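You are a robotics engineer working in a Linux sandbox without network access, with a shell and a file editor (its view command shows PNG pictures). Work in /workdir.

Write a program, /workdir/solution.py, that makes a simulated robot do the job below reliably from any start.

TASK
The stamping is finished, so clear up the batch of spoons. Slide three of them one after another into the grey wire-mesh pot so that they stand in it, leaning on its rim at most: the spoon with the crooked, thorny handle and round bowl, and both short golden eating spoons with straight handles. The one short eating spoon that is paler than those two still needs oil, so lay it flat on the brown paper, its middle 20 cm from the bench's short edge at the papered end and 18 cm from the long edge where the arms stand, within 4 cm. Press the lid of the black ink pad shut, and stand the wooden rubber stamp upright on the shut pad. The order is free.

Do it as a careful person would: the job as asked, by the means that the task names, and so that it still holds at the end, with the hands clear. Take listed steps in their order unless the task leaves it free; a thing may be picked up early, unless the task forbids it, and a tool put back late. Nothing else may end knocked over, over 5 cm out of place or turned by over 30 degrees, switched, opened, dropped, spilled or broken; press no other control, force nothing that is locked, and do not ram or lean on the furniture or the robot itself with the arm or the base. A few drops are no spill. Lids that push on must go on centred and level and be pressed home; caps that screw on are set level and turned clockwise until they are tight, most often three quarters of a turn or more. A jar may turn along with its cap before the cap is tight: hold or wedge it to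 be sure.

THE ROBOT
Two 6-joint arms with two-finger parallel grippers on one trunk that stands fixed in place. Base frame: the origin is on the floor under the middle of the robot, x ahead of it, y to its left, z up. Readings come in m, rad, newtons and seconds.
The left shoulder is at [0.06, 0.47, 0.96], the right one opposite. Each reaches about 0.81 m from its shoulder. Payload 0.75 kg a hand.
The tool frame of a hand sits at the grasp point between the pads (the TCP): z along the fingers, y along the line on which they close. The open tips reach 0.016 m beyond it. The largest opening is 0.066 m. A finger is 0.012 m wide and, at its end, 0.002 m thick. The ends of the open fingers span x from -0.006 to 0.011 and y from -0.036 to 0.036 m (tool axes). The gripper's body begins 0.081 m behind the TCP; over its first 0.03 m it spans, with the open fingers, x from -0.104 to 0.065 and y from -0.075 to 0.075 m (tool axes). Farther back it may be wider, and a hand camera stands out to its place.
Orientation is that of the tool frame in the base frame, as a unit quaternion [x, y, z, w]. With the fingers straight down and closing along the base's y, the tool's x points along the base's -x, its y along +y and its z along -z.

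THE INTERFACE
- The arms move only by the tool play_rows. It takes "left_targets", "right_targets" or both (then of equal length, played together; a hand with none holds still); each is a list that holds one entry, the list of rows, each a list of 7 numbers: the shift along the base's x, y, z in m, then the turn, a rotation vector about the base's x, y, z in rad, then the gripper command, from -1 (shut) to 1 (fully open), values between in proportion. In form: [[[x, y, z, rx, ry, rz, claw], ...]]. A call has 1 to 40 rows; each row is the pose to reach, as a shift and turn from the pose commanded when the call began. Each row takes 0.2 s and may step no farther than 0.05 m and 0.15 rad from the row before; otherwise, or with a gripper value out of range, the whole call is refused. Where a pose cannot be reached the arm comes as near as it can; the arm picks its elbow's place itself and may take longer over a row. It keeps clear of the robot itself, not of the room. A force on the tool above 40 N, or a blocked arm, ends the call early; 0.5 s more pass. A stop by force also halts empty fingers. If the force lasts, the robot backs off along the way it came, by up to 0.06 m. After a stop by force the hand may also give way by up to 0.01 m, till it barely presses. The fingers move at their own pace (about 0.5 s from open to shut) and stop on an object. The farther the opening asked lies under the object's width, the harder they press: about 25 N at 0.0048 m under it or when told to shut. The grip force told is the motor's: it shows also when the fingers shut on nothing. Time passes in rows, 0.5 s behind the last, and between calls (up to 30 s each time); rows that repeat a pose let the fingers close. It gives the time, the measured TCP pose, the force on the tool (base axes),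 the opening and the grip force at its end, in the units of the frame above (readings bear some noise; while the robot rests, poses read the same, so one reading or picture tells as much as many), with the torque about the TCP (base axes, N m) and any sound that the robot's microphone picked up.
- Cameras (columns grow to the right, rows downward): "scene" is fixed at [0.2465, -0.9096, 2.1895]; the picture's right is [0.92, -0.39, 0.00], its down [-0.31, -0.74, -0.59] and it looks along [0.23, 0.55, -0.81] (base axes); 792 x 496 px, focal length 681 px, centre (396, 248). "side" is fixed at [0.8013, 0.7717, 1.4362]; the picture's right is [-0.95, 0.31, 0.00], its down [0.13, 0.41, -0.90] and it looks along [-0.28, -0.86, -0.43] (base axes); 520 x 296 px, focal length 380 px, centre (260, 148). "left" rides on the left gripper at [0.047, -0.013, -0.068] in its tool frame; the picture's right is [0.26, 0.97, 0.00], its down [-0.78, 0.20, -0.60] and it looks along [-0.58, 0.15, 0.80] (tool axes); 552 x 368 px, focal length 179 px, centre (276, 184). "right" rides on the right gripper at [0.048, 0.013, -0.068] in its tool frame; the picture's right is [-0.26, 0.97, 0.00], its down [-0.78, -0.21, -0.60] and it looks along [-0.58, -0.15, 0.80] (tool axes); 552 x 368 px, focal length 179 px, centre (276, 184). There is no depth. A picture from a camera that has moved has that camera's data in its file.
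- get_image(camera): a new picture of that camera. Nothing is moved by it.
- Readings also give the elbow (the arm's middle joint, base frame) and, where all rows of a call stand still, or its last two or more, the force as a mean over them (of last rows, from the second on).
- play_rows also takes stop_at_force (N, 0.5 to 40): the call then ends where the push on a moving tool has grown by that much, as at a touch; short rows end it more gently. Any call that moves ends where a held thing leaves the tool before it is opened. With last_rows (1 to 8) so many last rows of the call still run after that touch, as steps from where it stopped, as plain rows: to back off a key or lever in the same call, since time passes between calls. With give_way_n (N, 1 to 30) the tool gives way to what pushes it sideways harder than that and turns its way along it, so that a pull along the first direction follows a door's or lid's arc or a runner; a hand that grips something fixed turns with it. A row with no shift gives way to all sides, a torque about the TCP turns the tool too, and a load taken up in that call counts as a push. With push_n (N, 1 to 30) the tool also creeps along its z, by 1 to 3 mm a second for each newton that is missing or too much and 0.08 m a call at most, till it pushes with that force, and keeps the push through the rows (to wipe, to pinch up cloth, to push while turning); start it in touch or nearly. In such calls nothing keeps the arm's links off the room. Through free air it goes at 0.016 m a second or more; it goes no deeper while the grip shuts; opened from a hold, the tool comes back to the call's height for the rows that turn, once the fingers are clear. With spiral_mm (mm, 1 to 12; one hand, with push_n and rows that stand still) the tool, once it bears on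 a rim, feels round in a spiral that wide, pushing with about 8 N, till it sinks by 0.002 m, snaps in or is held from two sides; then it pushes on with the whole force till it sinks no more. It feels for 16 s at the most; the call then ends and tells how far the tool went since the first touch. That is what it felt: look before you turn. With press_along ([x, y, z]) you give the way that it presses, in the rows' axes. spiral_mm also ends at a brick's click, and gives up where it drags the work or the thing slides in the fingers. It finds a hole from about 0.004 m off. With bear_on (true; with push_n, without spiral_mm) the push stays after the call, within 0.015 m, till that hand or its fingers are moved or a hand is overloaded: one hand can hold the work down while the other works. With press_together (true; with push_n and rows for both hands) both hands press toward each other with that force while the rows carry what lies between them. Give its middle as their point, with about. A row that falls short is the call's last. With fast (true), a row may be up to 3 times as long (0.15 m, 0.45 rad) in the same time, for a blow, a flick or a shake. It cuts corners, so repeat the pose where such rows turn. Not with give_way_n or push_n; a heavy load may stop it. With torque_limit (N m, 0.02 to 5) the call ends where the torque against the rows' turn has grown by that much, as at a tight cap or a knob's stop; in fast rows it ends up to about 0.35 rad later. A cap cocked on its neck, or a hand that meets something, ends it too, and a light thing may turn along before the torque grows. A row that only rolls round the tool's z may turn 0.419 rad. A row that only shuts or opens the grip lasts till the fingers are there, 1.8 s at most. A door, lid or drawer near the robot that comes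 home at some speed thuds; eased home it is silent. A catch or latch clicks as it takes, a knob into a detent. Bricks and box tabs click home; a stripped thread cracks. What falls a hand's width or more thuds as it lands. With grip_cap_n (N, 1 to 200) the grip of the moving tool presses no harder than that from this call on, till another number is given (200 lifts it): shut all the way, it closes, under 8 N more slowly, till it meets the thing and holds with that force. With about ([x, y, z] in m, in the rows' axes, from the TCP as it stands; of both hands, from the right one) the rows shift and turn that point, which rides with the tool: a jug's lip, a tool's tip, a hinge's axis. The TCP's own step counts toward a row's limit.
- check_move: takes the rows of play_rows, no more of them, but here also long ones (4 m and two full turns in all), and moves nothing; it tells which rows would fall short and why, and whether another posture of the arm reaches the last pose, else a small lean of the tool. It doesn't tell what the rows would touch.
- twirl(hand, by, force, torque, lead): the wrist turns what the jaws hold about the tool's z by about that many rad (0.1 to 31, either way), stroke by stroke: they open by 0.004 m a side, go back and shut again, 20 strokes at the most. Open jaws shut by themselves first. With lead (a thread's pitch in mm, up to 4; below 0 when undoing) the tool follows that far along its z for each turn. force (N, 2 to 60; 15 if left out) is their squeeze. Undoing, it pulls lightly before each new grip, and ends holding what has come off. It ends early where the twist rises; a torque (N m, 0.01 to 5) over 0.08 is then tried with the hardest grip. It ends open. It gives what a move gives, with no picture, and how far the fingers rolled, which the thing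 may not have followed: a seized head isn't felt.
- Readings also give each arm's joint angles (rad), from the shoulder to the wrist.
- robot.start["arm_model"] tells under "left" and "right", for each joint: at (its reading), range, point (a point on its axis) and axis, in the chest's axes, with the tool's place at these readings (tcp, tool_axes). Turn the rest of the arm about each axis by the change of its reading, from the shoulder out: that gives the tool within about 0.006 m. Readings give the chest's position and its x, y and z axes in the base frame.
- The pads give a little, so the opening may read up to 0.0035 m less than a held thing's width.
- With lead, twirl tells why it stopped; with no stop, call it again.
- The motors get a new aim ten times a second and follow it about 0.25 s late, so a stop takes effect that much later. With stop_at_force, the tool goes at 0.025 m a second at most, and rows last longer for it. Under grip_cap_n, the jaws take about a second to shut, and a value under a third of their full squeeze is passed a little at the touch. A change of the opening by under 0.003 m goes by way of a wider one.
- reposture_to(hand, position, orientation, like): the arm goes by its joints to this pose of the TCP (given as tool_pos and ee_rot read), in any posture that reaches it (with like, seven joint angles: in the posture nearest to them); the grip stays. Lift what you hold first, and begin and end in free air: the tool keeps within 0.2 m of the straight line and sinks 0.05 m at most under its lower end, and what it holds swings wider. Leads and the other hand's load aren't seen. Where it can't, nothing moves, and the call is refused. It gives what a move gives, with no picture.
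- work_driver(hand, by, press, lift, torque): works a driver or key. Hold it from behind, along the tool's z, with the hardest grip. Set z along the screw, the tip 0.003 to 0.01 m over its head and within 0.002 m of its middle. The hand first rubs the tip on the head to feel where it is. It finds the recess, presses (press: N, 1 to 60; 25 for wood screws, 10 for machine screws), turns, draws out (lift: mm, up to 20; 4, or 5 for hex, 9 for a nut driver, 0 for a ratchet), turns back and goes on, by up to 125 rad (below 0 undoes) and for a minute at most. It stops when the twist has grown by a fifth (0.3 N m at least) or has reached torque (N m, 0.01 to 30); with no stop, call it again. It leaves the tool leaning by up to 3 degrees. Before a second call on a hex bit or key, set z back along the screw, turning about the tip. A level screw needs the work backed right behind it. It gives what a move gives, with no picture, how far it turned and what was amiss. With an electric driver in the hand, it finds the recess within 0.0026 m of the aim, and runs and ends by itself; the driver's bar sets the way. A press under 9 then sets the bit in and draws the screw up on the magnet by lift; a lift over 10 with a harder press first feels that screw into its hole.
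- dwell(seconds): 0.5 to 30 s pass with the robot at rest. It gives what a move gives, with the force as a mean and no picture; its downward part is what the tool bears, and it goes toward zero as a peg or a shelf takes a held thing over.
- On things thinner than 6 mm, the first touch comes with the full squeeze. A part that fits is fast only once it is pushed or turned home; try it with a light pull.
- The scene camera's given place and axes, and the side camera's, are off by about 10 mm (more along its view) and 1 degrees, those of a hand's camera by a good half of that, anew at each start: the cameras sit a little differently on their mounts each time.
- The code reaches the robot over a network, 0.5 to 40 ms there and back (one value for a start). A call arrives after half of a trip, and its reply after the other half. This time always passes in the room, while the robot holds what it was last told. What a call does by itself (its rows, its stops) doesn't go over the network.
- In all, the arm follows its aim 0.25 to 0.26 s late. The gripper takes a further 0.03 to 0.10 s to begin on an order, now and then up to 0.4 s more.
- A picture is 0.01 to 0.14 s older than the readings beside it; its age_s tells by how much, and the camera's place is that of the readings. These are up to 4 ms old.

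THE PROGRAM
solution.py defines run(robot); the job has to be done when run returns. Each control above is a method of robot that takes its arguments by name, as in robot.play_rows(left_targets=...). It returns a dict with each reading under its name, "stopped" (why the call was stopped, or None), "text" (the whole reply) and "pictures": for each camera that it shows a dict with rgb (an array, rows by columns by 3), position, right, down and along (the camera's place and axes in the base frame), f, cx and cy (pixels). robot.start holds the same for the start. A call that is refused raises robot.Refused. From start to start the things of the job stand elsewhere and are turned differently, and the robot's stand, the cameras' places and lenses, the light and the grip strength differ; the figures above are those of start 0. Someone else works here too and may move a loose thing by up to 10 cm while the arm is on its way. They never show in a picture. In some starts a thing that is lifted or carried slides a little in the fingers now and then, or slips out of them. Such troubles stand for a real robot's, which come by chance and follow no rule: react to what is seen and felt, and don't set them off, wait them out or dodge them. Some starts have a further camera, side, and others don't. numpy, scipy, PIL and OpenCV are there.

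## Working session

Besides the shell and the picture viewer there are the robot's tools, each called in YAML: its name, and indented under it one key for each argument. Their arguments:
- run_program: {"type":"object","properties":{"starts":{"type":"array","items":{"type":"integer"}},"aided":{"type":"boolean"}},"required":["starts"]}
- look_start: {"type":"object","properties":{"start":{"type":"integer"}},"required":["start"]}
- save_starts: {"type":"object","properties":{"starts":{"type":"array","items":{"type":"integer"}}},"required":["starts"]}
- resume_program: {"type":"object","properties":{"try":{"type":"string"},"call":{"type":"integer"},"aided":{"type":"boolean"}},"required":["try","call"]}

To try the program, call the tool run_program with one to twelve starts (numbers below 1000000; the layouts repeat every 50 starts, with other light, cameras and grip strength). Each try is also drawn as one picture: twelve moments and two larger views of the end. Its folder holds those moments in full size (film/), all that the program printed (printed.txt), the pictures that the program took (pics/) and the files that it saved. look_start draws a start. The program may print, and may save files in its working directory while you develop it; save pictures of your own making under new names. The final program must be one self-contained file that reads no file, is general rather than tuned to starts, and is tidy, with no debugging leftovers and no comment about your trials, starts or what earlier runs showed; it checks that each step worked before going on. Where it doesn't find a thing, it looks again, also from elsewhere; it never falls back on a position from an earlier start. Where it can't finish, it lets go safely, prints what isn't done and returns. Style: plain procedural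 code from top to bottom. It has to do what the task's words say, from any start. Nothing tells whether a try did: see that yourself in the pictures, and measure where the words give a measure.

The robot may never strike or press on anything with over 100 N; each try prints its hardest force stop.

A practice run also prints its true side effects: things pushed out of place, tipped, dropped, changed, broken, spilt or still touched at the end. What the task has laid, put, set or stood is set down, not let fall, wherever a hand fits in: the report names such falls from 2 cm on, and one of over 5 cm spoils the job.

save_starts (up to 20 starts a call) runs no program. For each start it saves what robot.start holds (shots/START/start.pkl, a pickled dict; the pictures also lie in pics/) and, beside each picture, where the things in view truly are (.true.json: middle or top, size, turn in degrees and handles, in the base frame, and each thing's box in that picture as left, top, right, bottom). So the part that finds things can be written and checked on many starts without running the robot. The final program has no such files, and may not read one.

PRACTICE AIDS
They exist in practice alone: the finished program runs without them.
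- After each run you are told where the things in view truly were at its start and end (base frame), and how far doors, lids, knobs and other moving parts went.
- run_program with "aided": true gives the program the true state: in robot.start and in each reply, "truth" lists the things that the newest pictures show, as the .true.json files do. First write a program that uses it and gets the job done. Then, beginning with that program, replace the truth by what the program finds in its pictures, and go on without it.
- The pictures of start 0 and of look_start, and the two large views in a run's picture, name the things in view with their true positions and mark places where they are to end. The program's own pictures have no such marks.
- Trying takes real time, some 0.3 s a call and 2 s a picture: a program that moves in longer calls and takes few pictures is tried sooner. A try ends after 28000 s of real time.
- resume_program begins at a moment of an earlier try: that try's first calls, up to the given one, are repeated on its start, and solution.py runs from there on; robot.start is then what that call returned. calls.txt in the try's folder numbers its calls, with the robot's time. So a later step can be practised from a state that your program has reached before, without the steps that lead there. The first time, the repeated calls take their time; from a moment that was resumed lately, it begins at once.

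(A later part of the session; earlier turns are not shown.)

```bash
cd /workdir/dev && cat parts/10_head.py parts/30_move.py parts/35_survey.py
```

```text
"""Clear up the spoons, shut the ink pad and stand the stamp on it.

The hands first calibrate themselves against the texture of the bench top. All things are then
found by fitting their shapes to the pictures, and each step is planned for reach and clearance,
carried out and checked. Lengths are in metres, angles in radians, places in the base frame.
"""
import itertools

import cv2
import numpy as np
from scipy.spatial.distance import cdist
from scipy.spatial.transform import Rotation

HANDS = ("right", "left")
BENCH_Z = 0.88
UP = np.array([0.0, 0.0, 1.0])
OPEN_GAP = 0.066
TIP = 0.016                     # how far the fingertips reach beyond the TCP
PINCH = np.array([0.0035, 0.0, 0.009])      # where in the tool frame the pads hold a small thing

ARM = {}                        # per hand: geometry, calibration and what it was last told
STATE = {"troubles": 0, "doubts": []}       # also the robot, its newest readings, the fixed camera and the bench map
WORLD = {}                      # the things as last seen


class Trouble(Exception):
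    """A step did not work out; the main loop looks again and decides anew."""


class Cramped(Trouble):
    """The held thing cannot be brought to its place with this grasp."""


# ---------------------------------------------------------------- geometry

def rot_z(a):
    c, s = np.cos(a), np.sin(a)
    return np.array([[c, -s, 0.0], [s, c, 0.0], [0.0, 0.0, 1.0]])


def rot_y(a):
    c, s = np.cos(a), np.sin(a)
    return np.array([[c, 0.0, s], [0.0, 1.0, 0.0], [-s, 0.0, c]])


def rot_x(a):
    c, s = np.cos(a), np.sin(a)
    return np.array([[1.0, 0.0, 0.0], [0.0, c, -s], [0.0, s, c]])


def rot_vec(v):
    return cv2.Rodrigues(np.asarray(v, float))[0]


def turn_between(a, b):
    """The rotation vector that takes the axes a to the axes b."""
    return Rotation.from_matrix(b @ a.T).as_rotvec()


def wrap(a):
    return (a + np.pi) % (2 * np.pi) - np.pi


def length(v):
    return np.linalg.norm(v, axis=-1)


def heading(a):
    return np.array([np.cos(a), np.sin(a), 0.0])


def on_bench(xy, height=0.0):
    return np.array([xy[0], xy[1], BENCH_Z + height])


def tool_axes(azimuth, tilt, roll=0.0):
    """Fingers down, tilted so that they point toward the azimuth, then rolled about themselves."""
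    return rot_z(azimuth) @ rot_y(np.pi - tilt) @ rot_z(roll)


def robust_fit(residuals, guess, expected, spread, scales):
    """Gauss-Newton fit of x near expected +- spread; residuals beyond each scale in turn count less."""
    x = np.array(guess, float)
    for scale in scales:
        r = residuals(x)
        jac = np.stack([(residuals(x + 1e-5 * e) - r).ravel() / 1e-5 for e in np.eye(len(x))], 1)
        weight = np.repeat(1 / (1 + (length(r) / scale) ** 2) ** 2, r.shape[1]) / scale ** 2
        normal = jac.T @ (jac * weight[:, None]) + np.diag(1 / spread ** 2)
        x -= np.linalg.solve(normal, jac.T @ (weight * r.ravel()) + (x - expected) / spread ** 2)
    return x


def evolve(worths, low, high, tries, rounds):
    """Search a box at random, then breed the best finds; worths rates many points. Gives the best worth and point."""
    random = np.random.default_rng(STATE["troubles"])
    points = random.uniform(low, high, (tries, len(low)))
    values = worths(points)
    keep = np.argsort(-values)[:24]
    points, values = points[keep], values[keep]
    for _ in range(rounds):
        leads = points[np.argsort(-values)[random.integers(4, size=len(keep))]]
        steps = 0.6 * (leads - points + random.permutation(points) - random.permutation(points))
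        trials = np.clip(points + steps * (random.random(points.shape) < 0.8), low, high)
        new = worths(trials)
        points[new > values] = trials[new > values]
        values = np.maximum(values, new)
    return values.max(), points[values.argmax()]


# ---------------------------------------------------------------- kinematics

JOINTS = [0, 1, 3, 4, 5, 6]     # the readings list a dummy joint in third place


def set_up_arms(start):
    for hand in HANDS:
        model = start["arm_model"][hand]
        point = np.array(model["point"])
        upper = point[3] - point[1]
        ARM[hand] = {
            "shoulder": point[1] + start["chest position"],
            "mirror": np.sign(model["axis"][0][2]),
            "upper": length(upper),
            "bend": np.arcsin(np.cross(UP, upper) @ model["axis"][1] / length(upper)) - model["at"][1],
            "fore": length(point[5] - point[3]),
            "tool": length(model["tcp"] - point[5]),
            "range": np.array(model["range"])[JOINTS],
            "offset": np.zeros(6),          # true joint angles less their readings
            "slack": np.zeros(6),           # where in its friction band each joint stands, -1 to 1
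            "sag": np.zeros(6),             # shift and turn from the tool's pose as read to its command
            "grip": 1.0,
            "held": None,
        }
        ARM[hand]["told"] = forward(hand, read_joints(hand))


def arm_chain(hand, q):
    """Elbow, wrist, TCP and tool axes at the joint angles q."""
    arm = ARM[hand]
    waist = rot_z(arm["mirror"] * q[0])
    forearm = waist @ rot_y(q[1] + q[2])
    axes = forearm @ rot_z(arm["mirror"] * q[3]) @ rot_y(q[4]) @ rot_z(arm["mirror"] * q[5])
    elbow = arm["shoulder"] + arm["upper"] * (waist @ rot_y(q[1] + arm["bend"])[:, 2])
    wrist = elbow + arm["fore"] * forearm[:, 2]
    return elbow, wrist, wrist + arm["tool"] * axes[:, 2], axes


def forward(hand, q):
    return arm_chain(hand, q)[2:]


def inverse(hand, place, axes, spare=1.0):
    """Joint angles for a tool pose (elbow up, wrist bent down), or None if no spare reach is left."""
    arm = ARM[hand]
    w = place - arm["tool"] * axes[:, 2] - arm["shoulder"]
    cos_elbow = (w @ w - arm["upper"] ** 2 - arm["fore"] ** 2) / (2 * arm["upper"] * arm["fore"])
    if abs(cos_elbow) > 0.98 - 0.03 * spare:
        return None
    elbow = np.arccos(cos_elbow)
    azimuth = np.arctan2(w[1], w[0])
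    lean = np.arctan2(np.hypot(w[0], w[1]), w[2]) - np.arctan2(
        arm["fore"] * np.sin(elbow), arm["upper"] + arm["fore"] * cos_elbow)
    m = (rot_z(azimuth) @ rot_y(lean + elbow)).T @ axes
    q = np.array([azimuth, lean - arm["bend"], elbow + arm["bend"], np.arctan2(m[1, 2], m[0, 2]),
                  np.arccos(np.clip(m[2, 2], -1, 1)), np.arctan2(m[2, 1], -m[2, 0])])
    q[[0, 3, 5]] *= arm["mirror"]
    reading = q - arm["offset"]
    to_limit = min((reading - arm["range"][:, 0]).min(), (arm["range"][:, 1] - reading).min())
    return q if min(to_limit, q[4] - 0.2, 2.8 - abs(q[3])) > 0.04 + 0.1 * spare else None


def other_hand(hand):
    return HANDS[1 - HANDS.index(hand)]


def read_joints(hand):
    return np.array(STATE["readings"][hand + "_joint angles"])[JOINTS]


def joints(hand):
    return read_joints(hand) + ARM[hand]["offset"]


def tool_pose(hand):
    return forward(hand, joints(hand))


def finger_gap(hand):
    return STATE["readings"][hand + "_finger_gap"]


# ---------------------------------------------------------------- moving

FRICTION = np.array([0.0025, 0.018, 0.01, 0.004, 0.005, 0.003])    # how far each joint trails its command


def steps_between(hand, a, b, shift, turn):
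    """Joint angles from a (left out) to b, in steps that move the tool by shift and turn at most."""
    path = np.array([a, b])
    while True:
        places, axes = (np.array(column) for column in zip(*(forward(hand, q) for q in path)))
        angles = np.arccos(np.clip(((axes[1:] * axes[:-1]).sum((1, 2)) - 1) / 2, -1, 1))
        excess = max(length(np.diff(places, axis=0)).max() / shift, angles.max() / turn)
        if excess <= 1:
            return list(path[1:])
        path = np.linspace(a, b, int((len(path) - 1) * excess) + 2)


def poses_between(a, b, shift, turn):
    """Tool poses along the straight line from a (left out) to b, in steps of shift and turn at most."""
    whole = turn_between(a[1], b[1])
    count = int(max(length(b[0] - a[0]) / shift, length(whole) / turn)) + 1
    return [(a[0] + share * (b[0] - a[0]), rot_vec(share * whole) @ a[1]) for share in np.arange(1, count + 1) / count]


def led(hand, reading):
    """The tool pose with each joint led by its friction and by the arm's weight."""
    elbow, wrist = (length((point - ARM[hand]["shoulder"])[:2]) for point in arm_chain(hand, reading)[:2])
    weight = np.array([0, wrist, wrist - elbow, 0, 0, 0])
    return forward(hand, reading + ARM[hand]["slack"] * FRICTION - 0.04 * weight)


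def command_for(hand, reading):
    """The tool pose to ask for so that the joints come to these readings."""
    place, axes = led(hand, reading)
    return place + ARM[hand]["sag"][:3], rot_vec(ARM[hand]["sag"][3:]) @ axes


def send(hand, commands):
    """Play tool poses as rows. An early end is a trouble, unless it only tells that a thing already given up has left."""
    arm = ARM[hand]
    while commands:
        place, axes = arm["told"]
        commands = [pose for a, b in zip([arm["told"]] + commands, commands) for pose in poses_between(a, b, 0.049, 0.135)]
        rows = []
        while len(rows) < min(len(commands), 40) and (not rows or length(rows[-1][3:6]) < 1.3):
            goal, goal_axes = commands[len(rows)]
            rows.append([float(v) for v in (*(goal - place), *turn_between(axes, goal_axes), arm["grip"])])
        reply = STATE["readings"] = STATE["robot"].play_rows(**{hand + "_targets": [rows]})
        played, arm["told"] = len(rows), commands[len(rows) - 1]
        ended = reply["stopped"] or next((line for line in reply["text"].splitlines() if "out of reach" in line), None)
        if ended:
            arm.update(told=forward(hand, read_joints(hand)), slack=np.zeros(6), sag=np.zeros(6))
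            if arm["held"] or "left the tool" not in ended:
                raise Trouble("a move of the %s arm ended early: %s" % (hand, ended))
            played = np.argmin([length(pose[0] - arm["told"][0]) for pose in commands[:played]]) + 1
        commands = commands[played:]


def follow(hand, path, touching=False):
    """Move through true joint angles; in free air, learn from where the move ends how far the arm now sags."""
    arm = ARM[hand]
    commands = []
    for before, q in zip([joints(hand)] + path, path):
        arm["slack"] = np.clip(arm["slack"] + (q - before) / 0.002, -1, 1)
        commands.append(command_for(hand, q - arm["offset"]))
    send(hand, commands)
    if not touching:
        place, axes = led(hand, read_joints(hand))
        arm["sag"] = np.r_[arm["told"][0] - place, turn_between(axes, arm["told"][1])]


def path_through(hand, way, step):
    """Joint angles along straight lines from where the tool is through these tool poses."""
    path = [inverse(hand, *pose, 0.0) for a, b in zip([tool_pose(hand)] + way, way) for pose in poses_between(a, b, step, 4 * step)]
    if any(q is None for q in path):
        raise Trouble("the %s arm cannot reach its goal" % hand)
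    return path


def glide(hand, place, axes, step=0.009, touching=False):
    """Move the tool along a straight line, by step a row."""
    follow(hand, path_through(hand, [(place, axes)], step), touching)


def lower(hand, place, axes):
    """Come down to a tool pose in ever shorter moves, which take up the joints' play. False if it lands early."""
    arm = ARM[hand]
    free_sag = arm["sag"]
    for height in (0.022, 0.009, 0, 0, 0):
        glide(hand, place + height * UP, axes, 0.006)
        miss = tool_pose(hand)[0] - place - height * UP
        if miss[2] > 0.004 and free_sag[2] - arm["sag"][2] > 0.009:
            arm["sag"] = free_sag
            return False
        if height == 0 and -0.002 < miss[2] < 0.0012 and length(miss) < 0.004:
            break
    return True


def set_gap(hand, gap):
    ARM[hand]["grip"] = 2 * gap / OPEN_GAP - 1
    send(hand, [ARM[hand]["told"]] * 2)


def hand_spheres(hand):
    """The spheres of an arm and its load where they now are."""
    return loaded_spheres(hand, joints(hand), finger_gap(hand))


def way_through(hand, corners, turn):
    return corners[:1] + [q for a, b in zip(corners, corners[1:]) for q in steps_between(hand, a, b, 0.04, turn)]


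def rate_way(hand, corners, gap, obstacles):
    """What a way lacks in room and height, and how far a load strays from the direct line, where it might fall."""
    balls = np.array([loaded_spheres(hand, q, gap) for q in way_through(hand, corners, 0.3)])
    rooms, heights = np.array([(room_between(pose, obstacles), height_of(pose)) for pose in balls]).T
    tips = balls[:, 0, :3]
    from_ends = length(tips[:, None] - tips[[0, -1]])
    wanted = np.minimum((rooms[[0, -1]] + 0.15 * from_ends).min(1), 0.03)
    lacking = max((wanted - rooms).max(), 0.4 * (min(*heights[[0, -1]], 0.09) - heights.min()))
    aside = cdist(tips[:, :2], np.linspace(*tips[[0, -1], :2], 20)).min(1).max()
    straying = aside + tips[:, 2].max() - tips[[0, -1], 2].max() if ARM[hand]["held"] else 0
    return -lacking - 0.1 * max(straying - 0.05, 0), rooms.min() - min(*rooms[[0, -1]], 0.004)


def travel(hand, goal, gap=None):
    """Go to the joint angles goal through free air: over an arch or, if that does not suit, by a detour."""
    if goal is None:
        raise Trouble("the %s arm cannot reach its goal" % hand)
    start = joints(hand)
    obstacles = np.vstack([thing_spheres(), hand_spheres(other_hand(hand))])

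    def rate(x):
        return rate_way(hand, [start, x[:6], x[6:], goal], max(finger_gap(hand), gap or 0), obstacles)

    options = []
    for rise, share in itertools.product(np.arange(0, 0.61, 0.1), (0.35, 0.0)):
        corners = (start + np.outer((share, 1 - share), goal - start) - (0, rise, 0, 0, 0, 0)).ravel()
        options.append((*rate(corners), corners))
        if options[-1][0] > -0.002:
            break
    if max(worth for worth, _, _ in options) < -0.008:
        low, high = np.minimum(start, goal), np.maximum(start, goal)
        low = np.clip((-3, -0.9, 0.5, -2.6, 0.35, -2.9), low - (0.3, 0.7, 0.4, 0.2, 0.5, 0.2), low)
        high = np.clip((3, 1.0, 2.2, 2.6, 2.0, 2.9), high, high + 0.3)
        options.append(best_choice(rate, np.tile(low, 2), np.tile(high, 2), 360))
    _, spare, corners = max(options, key=lambda option: option[0])
    if spare < -0.005:
        raise Trouble("no free way was found for the %s arm" % hand)
    if gap is not None:
        ARM[hand]["grip"] = 2 * gap / OPEN_GAP - 1
    path = way_through(hand, [start, corners[:6], corners[6:], goal], 0.125)
    follow(hand, [start + share * (path[1] - start) for share in (0.1, 0.45)] + path[1:] + [goal] * 2)


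# ---------------------------------------------------------------- surveying

# Joint angles from which a hand sees the bench while all of the arm stays 0.25 m above it.
SURVEY = {"right": np.array([(0.47, 0.34, 1.05, 0.55, 0.95, 1.89), (0.63, 0.52, 0.56, 0.46, 1.77, 0.69),
                             (1.08, 0.52, 0.53, -0.79, 2.02, -1.16), (0.57, 0.37, 0.78, -0.31, 1.69, -1.52)]),
          "left": np.array([(0.42, 0.07, 1.23, 0.32, 1.46, 0.88), (1.16, 0.53, 0.53, -0.29, 1.83, 0.78),
                            (0.38, 0.42, 0.76, -0.28, 1.52, -1.98), (0.53, 0.1, 1.19, -0.43, 1.81, -1.33),
                            (0.1, -0.5, 1.78, 0.2, 1.61, -0.71)])}
REST = np.array([0.5, -0.46, 1.68, 0.0, 1.93, 0.0])


def take(camera):
    return make_view(camera, STATE["robot"].get_image(camera=camera)["pictures"][camera])


def placed(view):
    """The view with its camera's calibrated pose and its colours."""
    return with_colours(register(view) if view["camera"] in HANDS else place_view(view, STATE["scene fix"]))


def look(camera):
    return placed(take(camera))


def move_to(hand, goal):
    travel(hand, goal, None if ARM[hand]["held"] else OPEN_GAP)


def rest(*hands):
    for hand in hands:
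        if abs(joints(hand) - REST).max() > 0.1:
            move_to(hand, REST)


def survey():
    """Look the bench over with the empty hands, from other places after each trouble; the first pictures calibrate."""
    random = np.random.default_rng(STATE["troubles"])
    empty = [hand for hand in HANDS if not ARM[hand]["held"]]
    rest(*empty)
    views = [take(hand) for hand in HANDS if hand not in empty]
    for hand in empty:
        obstacles = np.vstack([thing_spheres(), hand_spheres(other_hand(hand)) + (0, 0, 0, 0.02)])
        for q in SURVEY[hand]:
            q = q + min(STATE["troubles"], 1) * random.uniform(-1, 1, 6) * (0.12, 0, 0, 0, 0, 0.4)
            if travel_room(hand, q, OPEN_GAP, obstacles) > 0.02:
                move_to(hand, q)
                views.append(take(hand))
        rest(hand)
    scene = take("scene")
    if "map" in STATE:
        return [placed(view) for view in [scene] + views]
    for hand in HANDS:
        calibrate_mount(hand, [view for view in views if view["camera"] == hand])
    return [with_colours(view) for view in calibrate_arms(scene, views)]
```

```bash
cd /workdir/dev && cat parts/50_plan.py
```

```text
# ---------------------------------------------------------------- planning

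# A plan is a dict: the thing's name, the hand, the choice of numbers that sets its poses, and the least room it leaves.
UNFIT = -1.0                    # the worth of a pose that cannot be reached
TAKING_GAP = {"eating spoon": 0.042, "thorn spoon": 0.032, "stamp": OPEN_GAP}
LETTING_GAP = {"eating spoon": 0.033, "thorn spoon": 0.026}         # over the pot
MOST_LEAN = {"eating spoon": 0.1, "thorn spoon": 0.3}      # leaning farther, the upper finger slides off the handle
NECK = 0.02                     # x of the place on a spoon where it is best held
HOVER = 0.07
OILING_SPOT = np.array([0.18, 0.20])        # from the bench's corner


def merit(room, enough=0.02):
    """Room to spare counts in full up to about enough, and hardly beyond."""
    return enough * np.tanh(room / enough) if room > 0 else 2 * room


def best_choice(rate, low, high, tries):
    """The best worth, room and choice within a box; rate gives a choice's worth and room."""
    x = evolve(lambda points: np.array([rate(x)[0] for x in points]), low, high, tries, tries // 24)[1]
    return (*rate(x), x)


def best_plan(thing, rate, low, high, tries):
    options = {hand: best_choice(lambda x: rate(hand, x), low, high, tries) for hand in HANDS}
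    hand = max(HANDS, key=lambda hand: options[hand][0])
    return {"name": thing["name"], "hand": hand, "room": options[hand][1], "choice": options[hand][2]}


def room_along(hand, poses, gap, obstacles):
    """The least room and spare reach of the arm over tool poses that it passes in one go; UNFIT if it cannot."""
    path = []
    for place, axes in poses:
        path.append(inverse(hand, place, axes, 0.3 if ARM[hand]["held"] else 1.0))
        if path[-1] is None or abs(path[-1] - path[0]).max() > 1.2:
            return UNFIT
    balls = np.array([arm_spheres(hand, q, gap) for q in path])
    body = balls[:, 2 * len(FINGER):].reshape(-1, 4)
    return min(room_between(balls.reshape(-1, 4), obstacles), 0.4 * height_of(body), 0.06 * (np.min(path, 0)[2] - 0.38))


def raised(pose, height):
    return pose[0] + height * UP, pose[1]


def backed_off(pose):
    return pose[0] - 0.045 * pose[1][:, 2] + 0.015 * UP, pose[1]


def room_down_to(hand, pose, thing, obstacles):
    return room_along(hand, [raised(pose, height) for height in (0, 0.03, HOVER)], TAKING_GAP[thing["kind"]], obstacles)


def off_bench(place, axes, gap):
    """The tool pose, raised as far as it takes to keep the fingertips just off the bench and the paper."""
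    tips = place + np.array(list(itertools.product((-0.001, 0.0085), (-gap / 2, gap / 2), [TIP]))) @ axes.T
    return place + max(BENCH_Z + 0.0045 - tips[:, 2].min(), 0) * UP, axes


def spoon_grasp(spoon, flip, pitch, lean, skew=0.0, x=NECK):
    """A tool pose across a lying spoon's handle at x; pitch points the fingers toward the handle's end."""
    before, y, after = np.mean(edges_at(OUTLINE[spoon["kind"]], x + np.array([-0.016, 0, 0.016])), 0)
    along = spoon["axes"] @ (0.032, after - before, 0)
    axes = rot_z(np.arctan2(along[1], along[0]) + skew) @ rot_x(lean) @ rot_y(np.pi + pitch) @ rot_z(np.pi * (flip > 0))
    pinch = carried(spoon, (x, y, SPOON_MIDDLE[spoon["kind"]]))
    return off_bench(pinch - axes @ PINCH - 0.01 * UP, axes, TAKING_GAP[spoon["kind"]])


def spoon_in_pot(kind, azimuth, lean, spin, out, aside, lift=0.0):
    """The pose of a spoon that leans toward the azimuth; its handle's end is out and aside from the pot's middle."""
    axes = rot_z(azimuth) @ rot_y(lean - np.pi / 2) @ rot_x(spin)
    foot = WORLD["pot"]["place"] + rot_z(azimuth) @ (out, aside, POT_FLOOR + lift)
    end = OUTLINE[kind][0]
    return foot - axes @ (end[0], end[1:].mean(), SPOON_MIDDLE[kind]), axes


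def way_into_pot(held, azimuth, lean, spin, out, aside, lift):
    """Tool poses from above the pot down to where the spoon is let go."""
    way = []
    for share in (1.0, 0.75, 0.5, 0.25, 0.0):
        foot = np.array([out, aside]) * (1 - 0.6 * share)
        height = lift + share * (POT_HEIGHT + 0.015 - lift)
        way.append(tool_for(held, *spoon_in_pot(held["thing"]["kind"], azimuth, lean, spin, *foot, height)))
    return way


POT_CHOICES = [-np.pi, 0.13, -1.1, -0.028, -0.016, 0.003], [np.pi, 0.6, 1.1, 0.018, 0.016, 0.014]


def rate_potting(hand, held, choice, obstacles):
    """Besides room, this favours a spoon set down near the wall and leaning away, so that the next can follow."""
    azimuth, lean, spin, out, _, lift = choice
    way = way_into_pot(held, *choice)
    room = room_along(hand, way[::2] + [backed_off(way[-1])], LETTING_GAP[held["thing"]["kind"]], obstacles)
    if room == UNFIT:
        return UNFIT, UNFIT
    spoon = np.array([spheres_of(in_hand(held, *pose)) for pose in way])
    entering = room_between(spoon[:3].reshape(-1, 4), obstacles)
    inside = room_between(spoon[3:].reshape(-1, 4), obstacles)
    return (1.5 * merit(room, 0.012) + merit(entering) + merit(inside, 0.006) + 0.35 * out - 0.4 * lift
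            + 0.005 * np.cos(azimuth) - 0.003 * spin ** 2 + 0.02 * min(lean, 0.2)), min(room, entering + 0.005)


def laid(held, spot, yaw):
    """The tool pose that sets the held thing down at a spot as it was picked up, but turned by yaw."""
    thing = held["thing"]
    return tool_for(held, np.r_[spot, thing["place"][2] + 0.0015], rot_z(yaw) @ thing["axes"])


def rate_laying(hand, held, spot, yaw, obstacles):
    pose = laid(held, spot, yaw)
    room = room_down_to(hand, pose, held["thing"], obstacles)
    free = room_between(spheres_of(in_hand(held, *pose)), obstacles)
    return merit(room) + 1.5 * merit(free), min(room, free)


OILING_CHOICES = [-0.015, -0.015, -np.pi], [0.015, 0.015, np.pi]


def rate_oiling(hand, held, choice, obstacles):
    worth, room = rate_laying(hand, held, STATE["corner"] + OILING_SPOT + choice[:2], choice[2], obstacles)
    return worth - 0.4 * length(choice[:2]), room


ASIDE_CHOICES = [-0.15, -0.15, -np.pi, -1, -1], [0.15, 0.15, np.pi, 1, 1]


def rate_aside(hand, held, choice, obstacles):
    """A free spot near the front of the bench is sought, where either hand can take a spoon by its neck."""
    spot = held["thing"]["place"][:2] + choice[:2]
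    worth, room = rate_laying(hand, held, spot, choice[2], obstacles)
    thing = in_hand(held, *laid(held, spot, choice[2]))
    extent = spheres_of(thing)[:, :2] - STATE["corner"]
    beyond = max(0.02 - extent.min(), (extent + 0.07 - WORK_AREA).max(), 0)
    if thing["kind"] in OUTLINE:
        grasp = spoon_grasp(thing, choice[3], 0.4, 0)
        worth += merit(max(room_down_to(HANDS[int(choice[4] > 0)], grasp, thing, obstacles), -0.05), 0.03)
    return worth - beyond - 0.03 * length(choice[:2]) - 0.001 * abs(choice[2]), room - beyond


def plan_spoon(spoon):
    """The hand and grasp that suit both picking a spoon up and what is then done with it."""
    obstacles = thing_spheres(spoon["name"])
    rate_end, (low, high) = (rate_oiling, OILING_CHOICES) if spoon["name"] == "pale spoon" else (rate_potting, POT_CHOICES)

    def rate(hand, x):
        grasp = spoon_grasp(spoon, *x[:3])
        room = room_down_to(hand, grasp, spoon, obstacles)
        if room < -0.01:
            return 2 * UNFIT + room, room
        worth, end_room = rate_end(hand, hold_of(spoon, *grasp), x[3:], obstacles)
        return worth + 1.5 * merit(room) - 0.005 * (x[2] / lean) ** 2 - 0.01 * x[1] ** 2, min(room, end_room)

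    lean = MOST_LEAN[spoon["kind"]]
    plan = best_plan(spoon, rate, [-1, -0.5, -lean] + low, [1, 0.75, lean] + high, 1200)
    return dict(plan, choice=plan["choice"][:3])


def plan_shift(spoon):
    """Any grasp along the handle, if need be askew, with which an awkwardly lying spoon can be moved aside."""
    obstacles = thing_spheres(spoon["name"])

    def rate(hand, x):
        room = room_down_to(hand, spoon_grasp(spoon, *x), spoon, obstacles)
        awkward = 0.003 * (x[1] ** 2 + (x[2] / lean) ** 2) + 0.012 * x[3] ** 2 + 0.5 * (x[4] - NECK) ** 2
        return merit(room, 0.012) - awkward, room

    lean, end = 1.2 * MOST_LEAN[spoon["kind"]], OUTLINE[spoon["kind"]][0, 0] + 0.018
    return dict(best_plan(spoon, rate, [-1, -0.9, -lean, -0.7, end], [1, 0.9, lean, 0.7, NECK], 1500), aside=True)


def way_of_lid(pad, across, azimuth, tilt, roll):
    """Tool poses that bring the shut fingertips down behind the lid and then along its arc onto the pad."""
    axes = tool_axes(azimuth, tilt, roll)
    points = [lid_point(pad["lid"], 0.056, across, 0.026)]
    points += [lid_point(angle, 0.056, across, 0.003 + 0.003 * np.sin(angle)) for angle in np.linspace(pad["lid"], 0, 8)]
    way = [(carried(pad, point) - axes @ (PINCH[0], 0, TIP), axes) for point in points]
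    return [raised(way[0], 0.06)] + way


def plan_lid(pad):
    everything, others = thing_spheres(), thing_spheres("pad")

    def rate(hand, x):
        way = way_of_lid(pad, *x)
        behind = room_along(hand, [way[0], raised(way[1], 0.02), way[1]], 0, everything)
        if behind == UNFIT:
            return 2 * UNFIT, UNFIT
        pushing = room_along(hand, way[1::2] + [raised(way[-1], HOVER)], 0, others)
        return merit(behind) + merit(pushing) - 0.02 * x[2] ** 2 - 3 * x[0] ** 2, min(behind, pushing)

    return best_plan(pad, rate, [-0.04, -np.pi, 0, -np.pi], [0.04, np.pi, 0.7, np.pi], 600)


def stamp_grasp(stamp, azimuth, tilt, roll):
    axes = tool_axes(azimuth, tilt, roll)
    return off_bench(carried(stamp, (0, 0, STAMP_BALL)) - axes @ (0.003, 0, 0.003), axes, OPEN_GAP)


def stamp_on_pad(held, yaw):
    return tool_for(held, carried(WORLD["pad"], (0, 0, SHUT_HEIGHT)), rot_z(yaw))


def rate_standing(hand, held, choice, obstacles):
    pose = stamp_on_pad(held, choice[0])
    room = room_down_to(hand, pose, held["thing"], obstacles)
    return merit(room) - 0.002 * abs(inverse(hand, *pose, 0.0) - joints(hand)).max() if room > UNFIT else UNFIT, room


def plan_stamp(stamp):
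    obstacles = thing_spheres("stamp")

    def rate(hand, x):
        grasp = stamp_grasp(stamp, *x[:3])
        closing = grasp[1][:, 1]
        room = room_down_to(hand, grasp, stamp, obstacles)
        end_room = room_down_to(hand, stamp_on_pad(hold_of(stamp, *grasp), x[3]), stamp, obstacles)
        askew = closing[2] ** 2 + (closing @ stamp["axes"][:, 2]) ** 2
        return merit(room) + merit(end_room) - 0.02 * x[1] ** 2 - 0.1 * askew, min(room, end_room)

    plan = best_plan(stamp, rate, [-np.pi, 0, -np.pi, -np.pi], [np.pi, 0.9, np.pi, np.pi], 900)
    return dict(plan, choice=plan["choice"][:3])


SIGHT = np.array([-np.sin(0.3), 0.0, np.cos(0.3)])     # the line of sight, in tool axes, that is clearest of the fingers


def viewpoint(hand, target, steep, distance, busy=()):
    """Joint angles from which the hand sees the target from about this elevation and distance, clear of busy spheres."""
    others = np.vstack([hand_spheres(other_hand(hand)), *busy]) + (0, 0, 0, 0.02)
    obstacles = np.vstack([thing_spheres(), others])
    blocking = others[length(others[:, :3] - target) > 0.1]

    def pose(x):
        axes = tool_axes(*x[:3])
        return target - x[3] * axes @ SIGHT - axes @ ARM[hand]["mount"][0], axes

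    def rate(x):
        place, axes = pose(x)
        q = inverse(hand, place, axes)
        if q is None:
            return UNFIT, UNFIT
        sight = axes @ SIGHT
        line = spheres(target - np.linspace(0.05, x[3], 12)[:, None] * sight, 0.02)
        room = travel_room(hand, q, OPEN_GAP, obstacles)
        stretch = max(q[1] - 0.6, 0) + max(0.7 - q[2], 0)
        return (3 * merit(room) + 0.5 * merit(room_between(line, blocking)) - 0.1 * abs(x[3] - distance) - 0.1 * stretch
                - 0.05 * (np.arcsin(-sight[2]) - steep) ** 2 - 0.002 * abs(q - joints(hand)).max()), room

    _, room, x = best_choice(rate, [-np.pi, 0, -np.pi, distance], [np.pi, 1.3, np.pi, 0.7], 480)
    return inverse(hand, *pose(x)) if room > 0.01 else REST
```

```bash
cd /workdir/dev && cat parts/60_steps.py parts/70_main.py
```

```text
# ---------------------------------------------------------------- the steps of the job

AMPLE_ROOM, LEAST_ROOM = 0.006, -0.003
EMPTY_GAP = 0.003               # shut fingers that read less than this hold nothing


def check_place(thing, views, tolerance=0.022):
    """Look at a thing again before touching it; no part of it may have moved by more than the tolerance."""
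    before = spheres_of(thing)
    refind(thing, views)
    if thing["kind"] == "pad":
        thing.update(fit_lid(thing, views))
    if length(spheres_of(thing) - before).max() > tolerance:
        raise Trouble("the %s is no longer where it was" % thing["name"])
    STATE["doubts"] = []


def watch(hand, way, thing, height):
    """Bring the other hand to where it sees the thing, up to that height over it, while this hand goes its way."""
    busy = [gripper_spheres(*pose, OPEN_GAP) for pose in way + [backed_off(way[-1])]]
    watcher = other_hand(hand)
    move_to(watcher, viewpoint(watcher, thing["place"] + height * UP, 0.6, 0.2 + 0.8 * height, busy))


def side_views(hand):
    """What the other hand and the fixed camera see, but for this hand and its load."""
    return [blot_out(look(camera), hand_spheres(hand)) for camera in (other_hand(hand), "scene")]


def shut_lid(plan):
    hand, pad = plan["hand"], WORLD["pad"]
    way = way_of_lid(pad, *plan["choice"])
    rest(other_hand(hand))
    set_gap(hand, 0)
    travel(hand, inverse(hand, *way[0], 0.0))
    watch(hand, way, pad, 0.05)
    check_place(pad, [look(hand)] + side_views(hand))
    way = way_of_lid(pad, *plan["choice"])
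    glide(hand, *way[0])
    glide(hand, *way[1])
    check_place(pad, [look(hand)] + side_views(hand), 0.01)
    follow(hand, path_through(hand, way[2:], 0.007), touching=True)
    glide(hand, *raised(way[-1], -0.005), 0.003, touching=True)
    stands_over = (tool_pose(hand)[0] - way[-1][0])[2]
    glide(hand, *raised(way[-1], HOVER))
    set_gap(hand, OPEN_GAP)
    pad["lid"] = 0.0
    check_place(pad, [look(hand)] + side_views(hand))
    rest(other_hand(hand))
    if not is_done("pad") or stands_over > 0.012:
        raise Trouble("the lid has not shut")


def check_hold(hand):
    if finger_gap(hand) < EMPTY_GAP:
        raise Trouble("the %s is not in the %s hand" % (ARM[hand]["held"]["thing"]["name"], hand))


def feel_for_bench(hand, place, axes):
    """Touch the bench lightly with the open fingertips, then bring them to just that height without pressing."""
    glide(hand, place - 0.008 * UP, axes, 0.004, touching=True)
    felt = tool_pose(hand)[0][2] - place[2]
    return felt < 0.002 and lower(hand, place + felt * UP, axes)


def pick_up(plan):
    hand, thing = plan["hand"], WORLD[plan["name"]]
    grasp_at, gap = stamp_grasp if thing["kind"] == "stamp" else spoon_grasp, TAKING_GAP[thing["kind"]]
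    rest(other_hand(hand))
    travel(hand, inverse(hand, *raised(grasp_at(thing, *plan["choice"]), HOVER), 0.0), gap)
    check_place(thing, [look(hand)])
    glide(hand, *raised(grasp_at(thing, *plan["choice"]), 0.037))
    check_place(thing, [look(hand)], 0.015)
    grasp = grasp_at(thing, *plan["choice"])
    if room_between(gripper_spheres(*grasp, gap), thing_spheres(thing["name"])) < LEAST_ROOM:
        raise Trouble("there is no room for the hand at the %s" % thing["name"])
    if not lower(hand, *grasp) or (thing["kind"] in OUTLINE and not feel_for_bench(hand, *grasp)):
        raise Trouble("the fingers came down on something at the %s" % thing["name"])
    set_gap(hand, 0)
    ARM[hand]["held"] = dict(hold_of(thing, *tool_pose(hand)), aside=plan.get("aside"), troubles=STATE["troubles"])
    check_hold(hand)
    glide(hand, *raised(grasp, 0.045))
    check_hold(hand)


def let_go(hand, gap):
    check_hold(hand)
    held = ARM[hand]["held"]
    held["thing"].update(in_hand(held, *tool_pose(hand)), seen=False)
    ARM[hand]["held"] = None
    set_gap(hand, gap)


def choose(hand, rate, choices, tries):
    """The best choice for setting the held thing down, and the room that it leaves."""
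    held, obstacles = ARM[hand]["held"], thing_spheres()
    _, room, choice = best_choice(lambda x: rate(hand, held, x, obstacles), *choices, tries)
    if room < LEAST_ROOM:
        raise Cramped("no way was found to set the %s down" % held["thing"]["name"])
    return room, choice


def line_up(hand, goal, height, way_for, rate, choices):
    """Bring the held thing over its goal while the other hand watches both; gives the tool's way down from there."""
    held, watcher = ARM[hand]["held"], other_hand(hand)
    for _ in range(5):
        rest(watcher)
        room, choice = choose(hand, rate, choices, 900)
        way = way_for(held, *choice)
        travel(hand, inverse(hand, *raised(way[0], 0.01), 0.0))
        glide(hand, *way[0])
        check_hold(hand)
        watch(hand, way, goal, height)
        views = [look(watcher), look(hand), look("scene")]
        refind_held(hand, views)
        hiding = spheres_of(in_hand(held, *tool_pose(hand)))
        refind(goal, [blot_out(view, hiding) for view in views])
        before, way = way[0], way_for(held, *choice)
        close = length(way[0][0] - before[0]) < 0.02 and length(turn_between(way[0][1], before[1])) < 0.35
        if close and rate(hand, held, choice, thing_spheres())[1] > min(room - 0.002, AMPLE_ROOM / 2):
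            return way
    raise Cramped("the %s could not be lined up with the %s" % (held["thing"]["name"], goal["name"]))


def slide_into_pot(hand):
    spoon, pot, watcher = ARM[hand]["held"]["thing"], WORLD["pot"], other_hand(hand)
    way = line_up(hand, pot, 0.15, way_into_pot, rate_potting, POT_CHOICES)
    glide(hand, *way[0])
    for pose in way[1:]:
        glide(hand, *pose, 0.01, touching=True)
        if (tool_pose(hand)[0] - pose[0])[2] > 0.014:
            break
    if (tool_pose(hand)[0] - way[-1][0])[2] > 0.025 or not stays_put(pot, side_views(hand)):
        glide(hand, *way[0])
        raise Trouble("the %s did not go down into the pot" % spoon["name"])
    let_go(hand, LETTING_GAP[spoon["kind"]])
    glide(hand, *backed_off(tool_pose(hand)))
    views = [look(watcher)]
    rest(watcher)
    move_to(hand, viewpoint(hand, pot["place"] + 0.08 * UP, np.pi / 2, 0.3))
    views += [look(hand), look("scene")]
    refind(pot, views)
    refind_in_pot(spoon, views)


def lay_down(hand, spot, yaw):
    thing = ARM[hand]["held"]["thing"]
    pose, resting = laid(ARM[hand]["held"], spot, yaw), dict(thing)
    travel(hand, inverse(hand, *raised(pose, 0.045), 0.0))
    check_hold(hand)
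    look(hand)
    if not lower(hand, *pose):
        glide(hand, *pose, 0.005, touching=True)
    let_go(hand, TAKING_GAP[thing["kind"]])
    thing.update(place=np.r_[spot, resting["place"][2]], axes=rot_z(yaw) @ resting["axes"])
    glide(hand, *raised(pose, HOVER))
    refind(thing, [look(hand)])


def lay_for_oiling(hand):
    _, choice = choose(hand, rate_oiling, OILING_CHOICES, 480)
    lay_down(hand, STATE["corner"] + OILING_SPOT + choice[:2], choice[2])


def put_aside(hand):
    _, choice = choose(hand, rate_aside, ASIDE_CHOICES, 1500)
    lay_down(hand, ARM[hand]["held"]["thing"]["place"][:2] + choice[:2], choice[2])


def way_onto_pad(held, yaw):
    return [raised(stamp_on_pad(held, yaw), height) for height in (0.035, 0)]


def stand_on_pad(hand):
    stamp, pad = WORLD["stamp"], WORLD["pad"]
    pose = line_up(hand, pad, 0.06, way_onto_pad, rate_standing, ([-np.pi], [np.pi]))[-1]
    lower(hand, *raised(pose, 0.005))
    if not stays_put(pad, side_views(hand)):
        raise Trouble("the pad is no longer under the stamp")
    glide(hand, *raised(pose, -0.002), 0.004, touching=True)
    let_go(hand, OPEN_GAP)
    stamp.update(place=carried(pad, (0, 0, SHUT_HEIGHT)), axes=rot_z(np.arctan2(*stamp["axes"][1::-1, 0])))
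    glide(hand, *raised(pose, HOVER))
    views = [look(other_hand(hand)), look(hand)]
    rest(other_hand(hand))
    refind(stamp, views)


def withdraw(hand):
    """After a trouble: note a load that is lost, and take a hand that is among the things out from there."""
    arm = ARM[hand]
    if arm["held"] and finger_gap(hand) >= EMPTY_GAP:
        set_gap(hand, 0)
    if arm["held"] and finger_gap(hand) < EMPTY_GAP:
        arm["held"]["thing"]["seen"] = False
        arm["held"] = None
    if travel_room(hand, joints(hand), finger_gap(hand), thing_spheres()) < 0.01:
        here = tool_pose(hand)
        way = poses_between(here, raised(here, 0.1) if arm["held"] else backed_off(here), 0.015, 0.06)
        follow(hand, [q for q in (inverse(hand, *pose, 0.0) for pose in way) if q is not None])


# ---------------------------------------------------------------- the job

GOALS = {"pad": "the ink pad is shut", "golden spoon": "one golden spoon stands in the pot",
         "other golden spoon": "the other golden spoon stands in the pot", "thorn spoon": "the thorny spoon stands in the pot",
         "pale spoon": "the pale spoon lies at its place on the paper", "stamp": "the stamp stands on the shut pad"}
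MOST_TROUBLES, MOST_IN_A_ROW = 20, 6


def is_done(name):
    if not seen(name) or name in held_names():
        return False
    thing = WORLD[name]
    if name == "pad":
        return thing["lid"] < 0.12
    if name == "stamp":
        return is_done("pad") and on_pad(thing["place"]) and thing["axes"][2, 2] > 0.99
    if name == "pale spoon":
        return length(thing["place"][:2] - STATE["corner"] - OILING_SPOT) < 0.03
    return seen("pot") and in_pot(thing)


def undone():
    return [name for name in GOALS if not is_done(name)]


def can_finish(name):
    """Whether the thing and the place where it goes are in sight and ready."""
    if name in ("pad", "pale spoon"):
        return seen(name)
    return seen(name) and (is_done("pad") if name == "stamp" else seen("pot"))


def plans(begun):
    """The plans for what may come next, best order first: what has been begun often already waits till last."""
    def turn_of(name):
        by_pot = length(WORLD[name]["place"] - WORLD["pot"]["place"]) if "golden" in name else 0
        return begun.count(name) // 3, list(GOALS).index(name.replace("other ", "")) + by_pot

    for name in sorted(filter(can_finish, undone()), key=turn_of):
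        yield {"pad": plan_lid, "stamp": plan_stamp}.get(name, plan_spoon)(WORLD[name])
        if "spoon" in name and begun.count(name) < 3:
            yield plan_shift(WORLD[name])


def begin_next(begun):
    """Carry out the first plan that leaves ample room, or else the least cramped."""
    cramped = []
    for plan in plans(begun):
        if plan["room"] >= AMPLE_ROOM / (1 + 2 * begun.count(plan["name"])):
            break
        cramped.append(plan)
    else:
        plan = max(cramped, key=lambda plan: plan["room"], default=None)
    if plan is None or plan["room"] < LEAST_ROOM:
        raise Trouble("what is left to do is out of sight or out of reach")
    begun.append(plan["name"])
    (shut_lid if plan["name"] == "pad" else pick_up)(plan)


def deliver(hand):
    """Take the held thing to its place; if that is cramped or has failed twice, lay it aside for a fresh grasp."""
    held = ARM[hand]["held"]
    name = held["thing"]["name"]
    if not held["aside"] and can_finish(name) and STATE["troubles"] < held["troubles"] + 2:
        try:
            {"stamp": stand_on_pad, "pale spoon": lay_for_oiling}.get(name, slide_into_pot)(hand)
        except Cramped as trouble:
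            print("Taking a fresh grasp:", trouble)
    if ARM[hand]["held"]:
        rest(other_hand(hand))
        put_aside(hand)


def work():
    """Look, do what is left, and look again, until a survey shows that all is done."""
    begun, progress = [], []
    while STATE["troubles"] < MOST_TROUBLES and len(begun) < 30 and progress.count(len(begun)) < MOST_IN_A_ROW:
        try:
            for hand in HANDS:
                withdraw(hand)
            find_things(survey() + STATE["doubts"][-6:])
            if not undone():
                return
            while undone() and len(begun) < 30:
                if not held_names():
                    begin_next(begun)
                for hand in HANDS:
                    if ARM[hand]["held"]:
                        deliver(hand)
        except (Trouble, STATE["robot"].Refused) as trouble:
            print("Looking again:", trouble)
            STATE["troubles"] += 1
            progress.append(len(begun))


def clear_hands():
    """Set down what a hand still holds and take both hands away from the bench."""
    for hand in HANDS * 3:
        try:
            withdraw(hand)
            if ARM[hand]["held"]:
                put_aside(hand)
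            rest(hand)
        except (Trouble, STATE["robot"].Refused) as trouble:
            print("While clearing the hands:", trouble)
            STATE["troubles"] += 1


def run(robot):
    STATE["robot"], STATE["readings"] = robot, robot.start
    set_up_arms(robot.start)
    work()
    clear_hands()
    for name in undone():
        print("Not done, or not seen to be done:", GOALS[name])
```

```bash
cd /workdir/dev && export OMP_NUM_THREADS=1 OPENBLAS_NUM_THREADS=1 && (time python3 t_order.py $(seq 0 24) > /tmp/o1.txt 2>&1 & python3 t_order.py $(seq 25 49) > /tmp/o2.txt 2>&1; wait); cat /tmp/o1.txt /tmp/o2.txt
```

```text
0 paL15 goL6 otR17 thR15 paR31 stL30 
1 paL15 goL~20 [-0.09, -0.37, -0.03, -0.06, 0.02]>[-0.04, 0.04, 0.57]27 goL15 otR15 thR14 paR30 stL43 
2 paL9 goR11 otR18 thR16 paR31 stL32 
3 paL15 goL11 otR17 thR8 paR25 stL38 
4 paL14 goL16 otR15 thR16 paR21 stL34 
5 paL17 otR16 goL9 thR17 paR18 stL32 
6 paL14 goL~25 [0.77, -0.35, -0.01, -0.04, 0.01]>[-0.06, 0.04, 0.87]26 goL15 otR14 thR16 paR23 stL28 
7 paL15 goL~21 [-0.51, -0.54, -0.01, -0.11, -0.0]>[-0.14, 0.1, -1.01]14 otR12 goL14 thR14 paR16 stL44 
8 paL12 goL17 otR15 thR15 paR31 stL38 
9 paL15 otR17 goL18 thL15 paR22 stL49 
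10 paL15 goL15 otR18 thR14 paR32 stL33 
11 paL13 goL~21 [-0.49, -0.54, -0.01, -0.09, 0.01]>[-0.13, 0.03, 0.55]21 goL16 otR17 thR18 paR31 stL33 
12 paL15 otR16 goL9 thR17 paR19 stL36 
13 paL12 goL13 otR18 thR9 paR32 stL39 
14 paL14 goL12 otR17 thR14 paR30 stL48 
15 paL15 otR15 goL14 thR12 paR16 stL49 
16 paL16 goL~26 [0.37, -0.35, -0.01, -0.04, 0.01]>[-0.04, 0.03, 0.83]26 goL17 otR18 thR15 paR30 stL33 
17 paL9 goL11 otR17 thR7 paR31 stL49 
18 paL15 goL~15 [0.41, 0.65, 0.01, -0.35, 0.02]>[-0.07, -0.0, -0.08]17 goL16 otR14 thR15 paR32 stL41 
19 goL15 otR15 thR16 paR27 paL1 stL40 
20 paL12 goL14 otR16 thR14 paR25 stL31 
21 paL14 goL15 otR17 thR14 paR31 stL49 
22 paL13 goL10 otR14 thR16 paR20 stL49 
23 paL15 goL9 otR17 thR12 paR32 stL37 
24 paL15 otR17 goR16 thR14 paR25 stL44 
25 paL14 goL15 otR16 thR15 paR~31 [-0.21, -0.01, -0.0, 0.0, 0.02]>[-0.04, -0.01, -0.04]32 paR4 stL49 
26 paL6 goL~19 [-0.64, -0.55, -0.03, -0.11, 0.02]>[-0.15, 0.14, -1.17]21 otR16 goL14 thR14 paR29 stL34 
27 goL~8 [0.26, -0.06, -0.06, 0.35, -0.03]>[-0.15, 0.13, -1.85]32 goL16 otR14 thR16 paR32 paL2 stL33 
28 paL15 goL~26 [0.42, -0.14, -0.0, -0.04, -0.02]>[-0.14, 0.04, -1.57]32 goL16 otR16 thR16 paR26 stL42 
29 paL15 goL7 otR18 thR13 paR19 stL41 
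30 paL14 otR15 goL6 thR17 paR18 stL46 
31 paL15 goL16 otR18 thR16 paR26 stL35 
32 paL15 goL~24 [0.7, -0.37, -0.0, -0.03, 0.0]>[-0.08, 0.02, -0.88]25 otR16 goR14 thR15 paR~31 [0.26, 0.01, -0.0, 0.0, 0.02]>[-0.05, -0.0, 0.0]32 paR22 stL36 
33 paL15 goL~27 [-0.94, -0.32, 0.0, 0.0, 0.01]>[-0.07, 0.0, 1.49]28 goL15 otR18 thR15 paR31 stL37 
34 paL14 goL~25 [0.34, -0.35, -0.01, -0.06, 0.01]>[-0.03, 0.04, 0.74]26 otR16 goL13 thR14 paR31 stL37 
35 paL15 otR16 goL13 thR18 paR20 stL49 
36 paL15 goR16 otR17 thR16 paR18 stL45 
37 paL15 goL~21 [-0.15, -0.52, -0.01, -0.13, -0.04]>[-0.1, 0.02, 0.81]22 goL15 otR14 thR~19 [0.44, 0.6, -0.1, 0.1, -0.0]>[-0.08, -0.03, 0.0]19 thR16 paR31 stL48 
38 paL15 goL17 otR15 thR15 paR9 stL46 
39 paL10 otR15 goL10 thR18 paR8 stL36 
40 paL11 goL~22 [0.28, -0.4, -0.01, -0.11, -0.05]>[-0.09, -0.01, 1.04]23 goL16 otR14 thR19 paR32 stL47 
41 paL13 goL17 otR14 thR12 paR31 stL39 
42 paL15 goL~24 [0.68, -0.38, 0.01, 0.06, 0.0]>[-0.07, 0.06, -0.51]25 goL16 otR14 thR16 paR32 stL35 
43 paL15 goL15 otR13 thR14 paR31 stL39 
44 paL16 goL16 otR15 thR17 paR27 stL25 
45 paL12 goL11 otR18 thR13 paR31 stL42 
46 paL14 otR10 goL15 thR~19 [0.61, 0.58, -0.13, 0.14, -0.0]>[-0.14, -0.08, 0.78]20 thR16 paR18 stL35 
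47 paL16 goL~19 [-0.83, -0.57, 0.02, 0.24, 0.01]>[-0.14, 0.12, 0.07]20 goL16 otR17 thR15 paR31 stL40 
48 paL15 otR8 goL~18 [0.8, 0.62, -0.03, 0.39, 0.01]>[-0.0, -0.0, 0.71]18 goL15 thR~15 [0.3, 0.7, -0.15, 0.18, -0.0]>[-0.09, -0.06, 0.13]16 thR10 paR16 stL49 
49 paL11 otR12 goL13 thR14 paR12 stL47 
real	7m27.656s
user	7m22.446s
sys	0m0.167s
```

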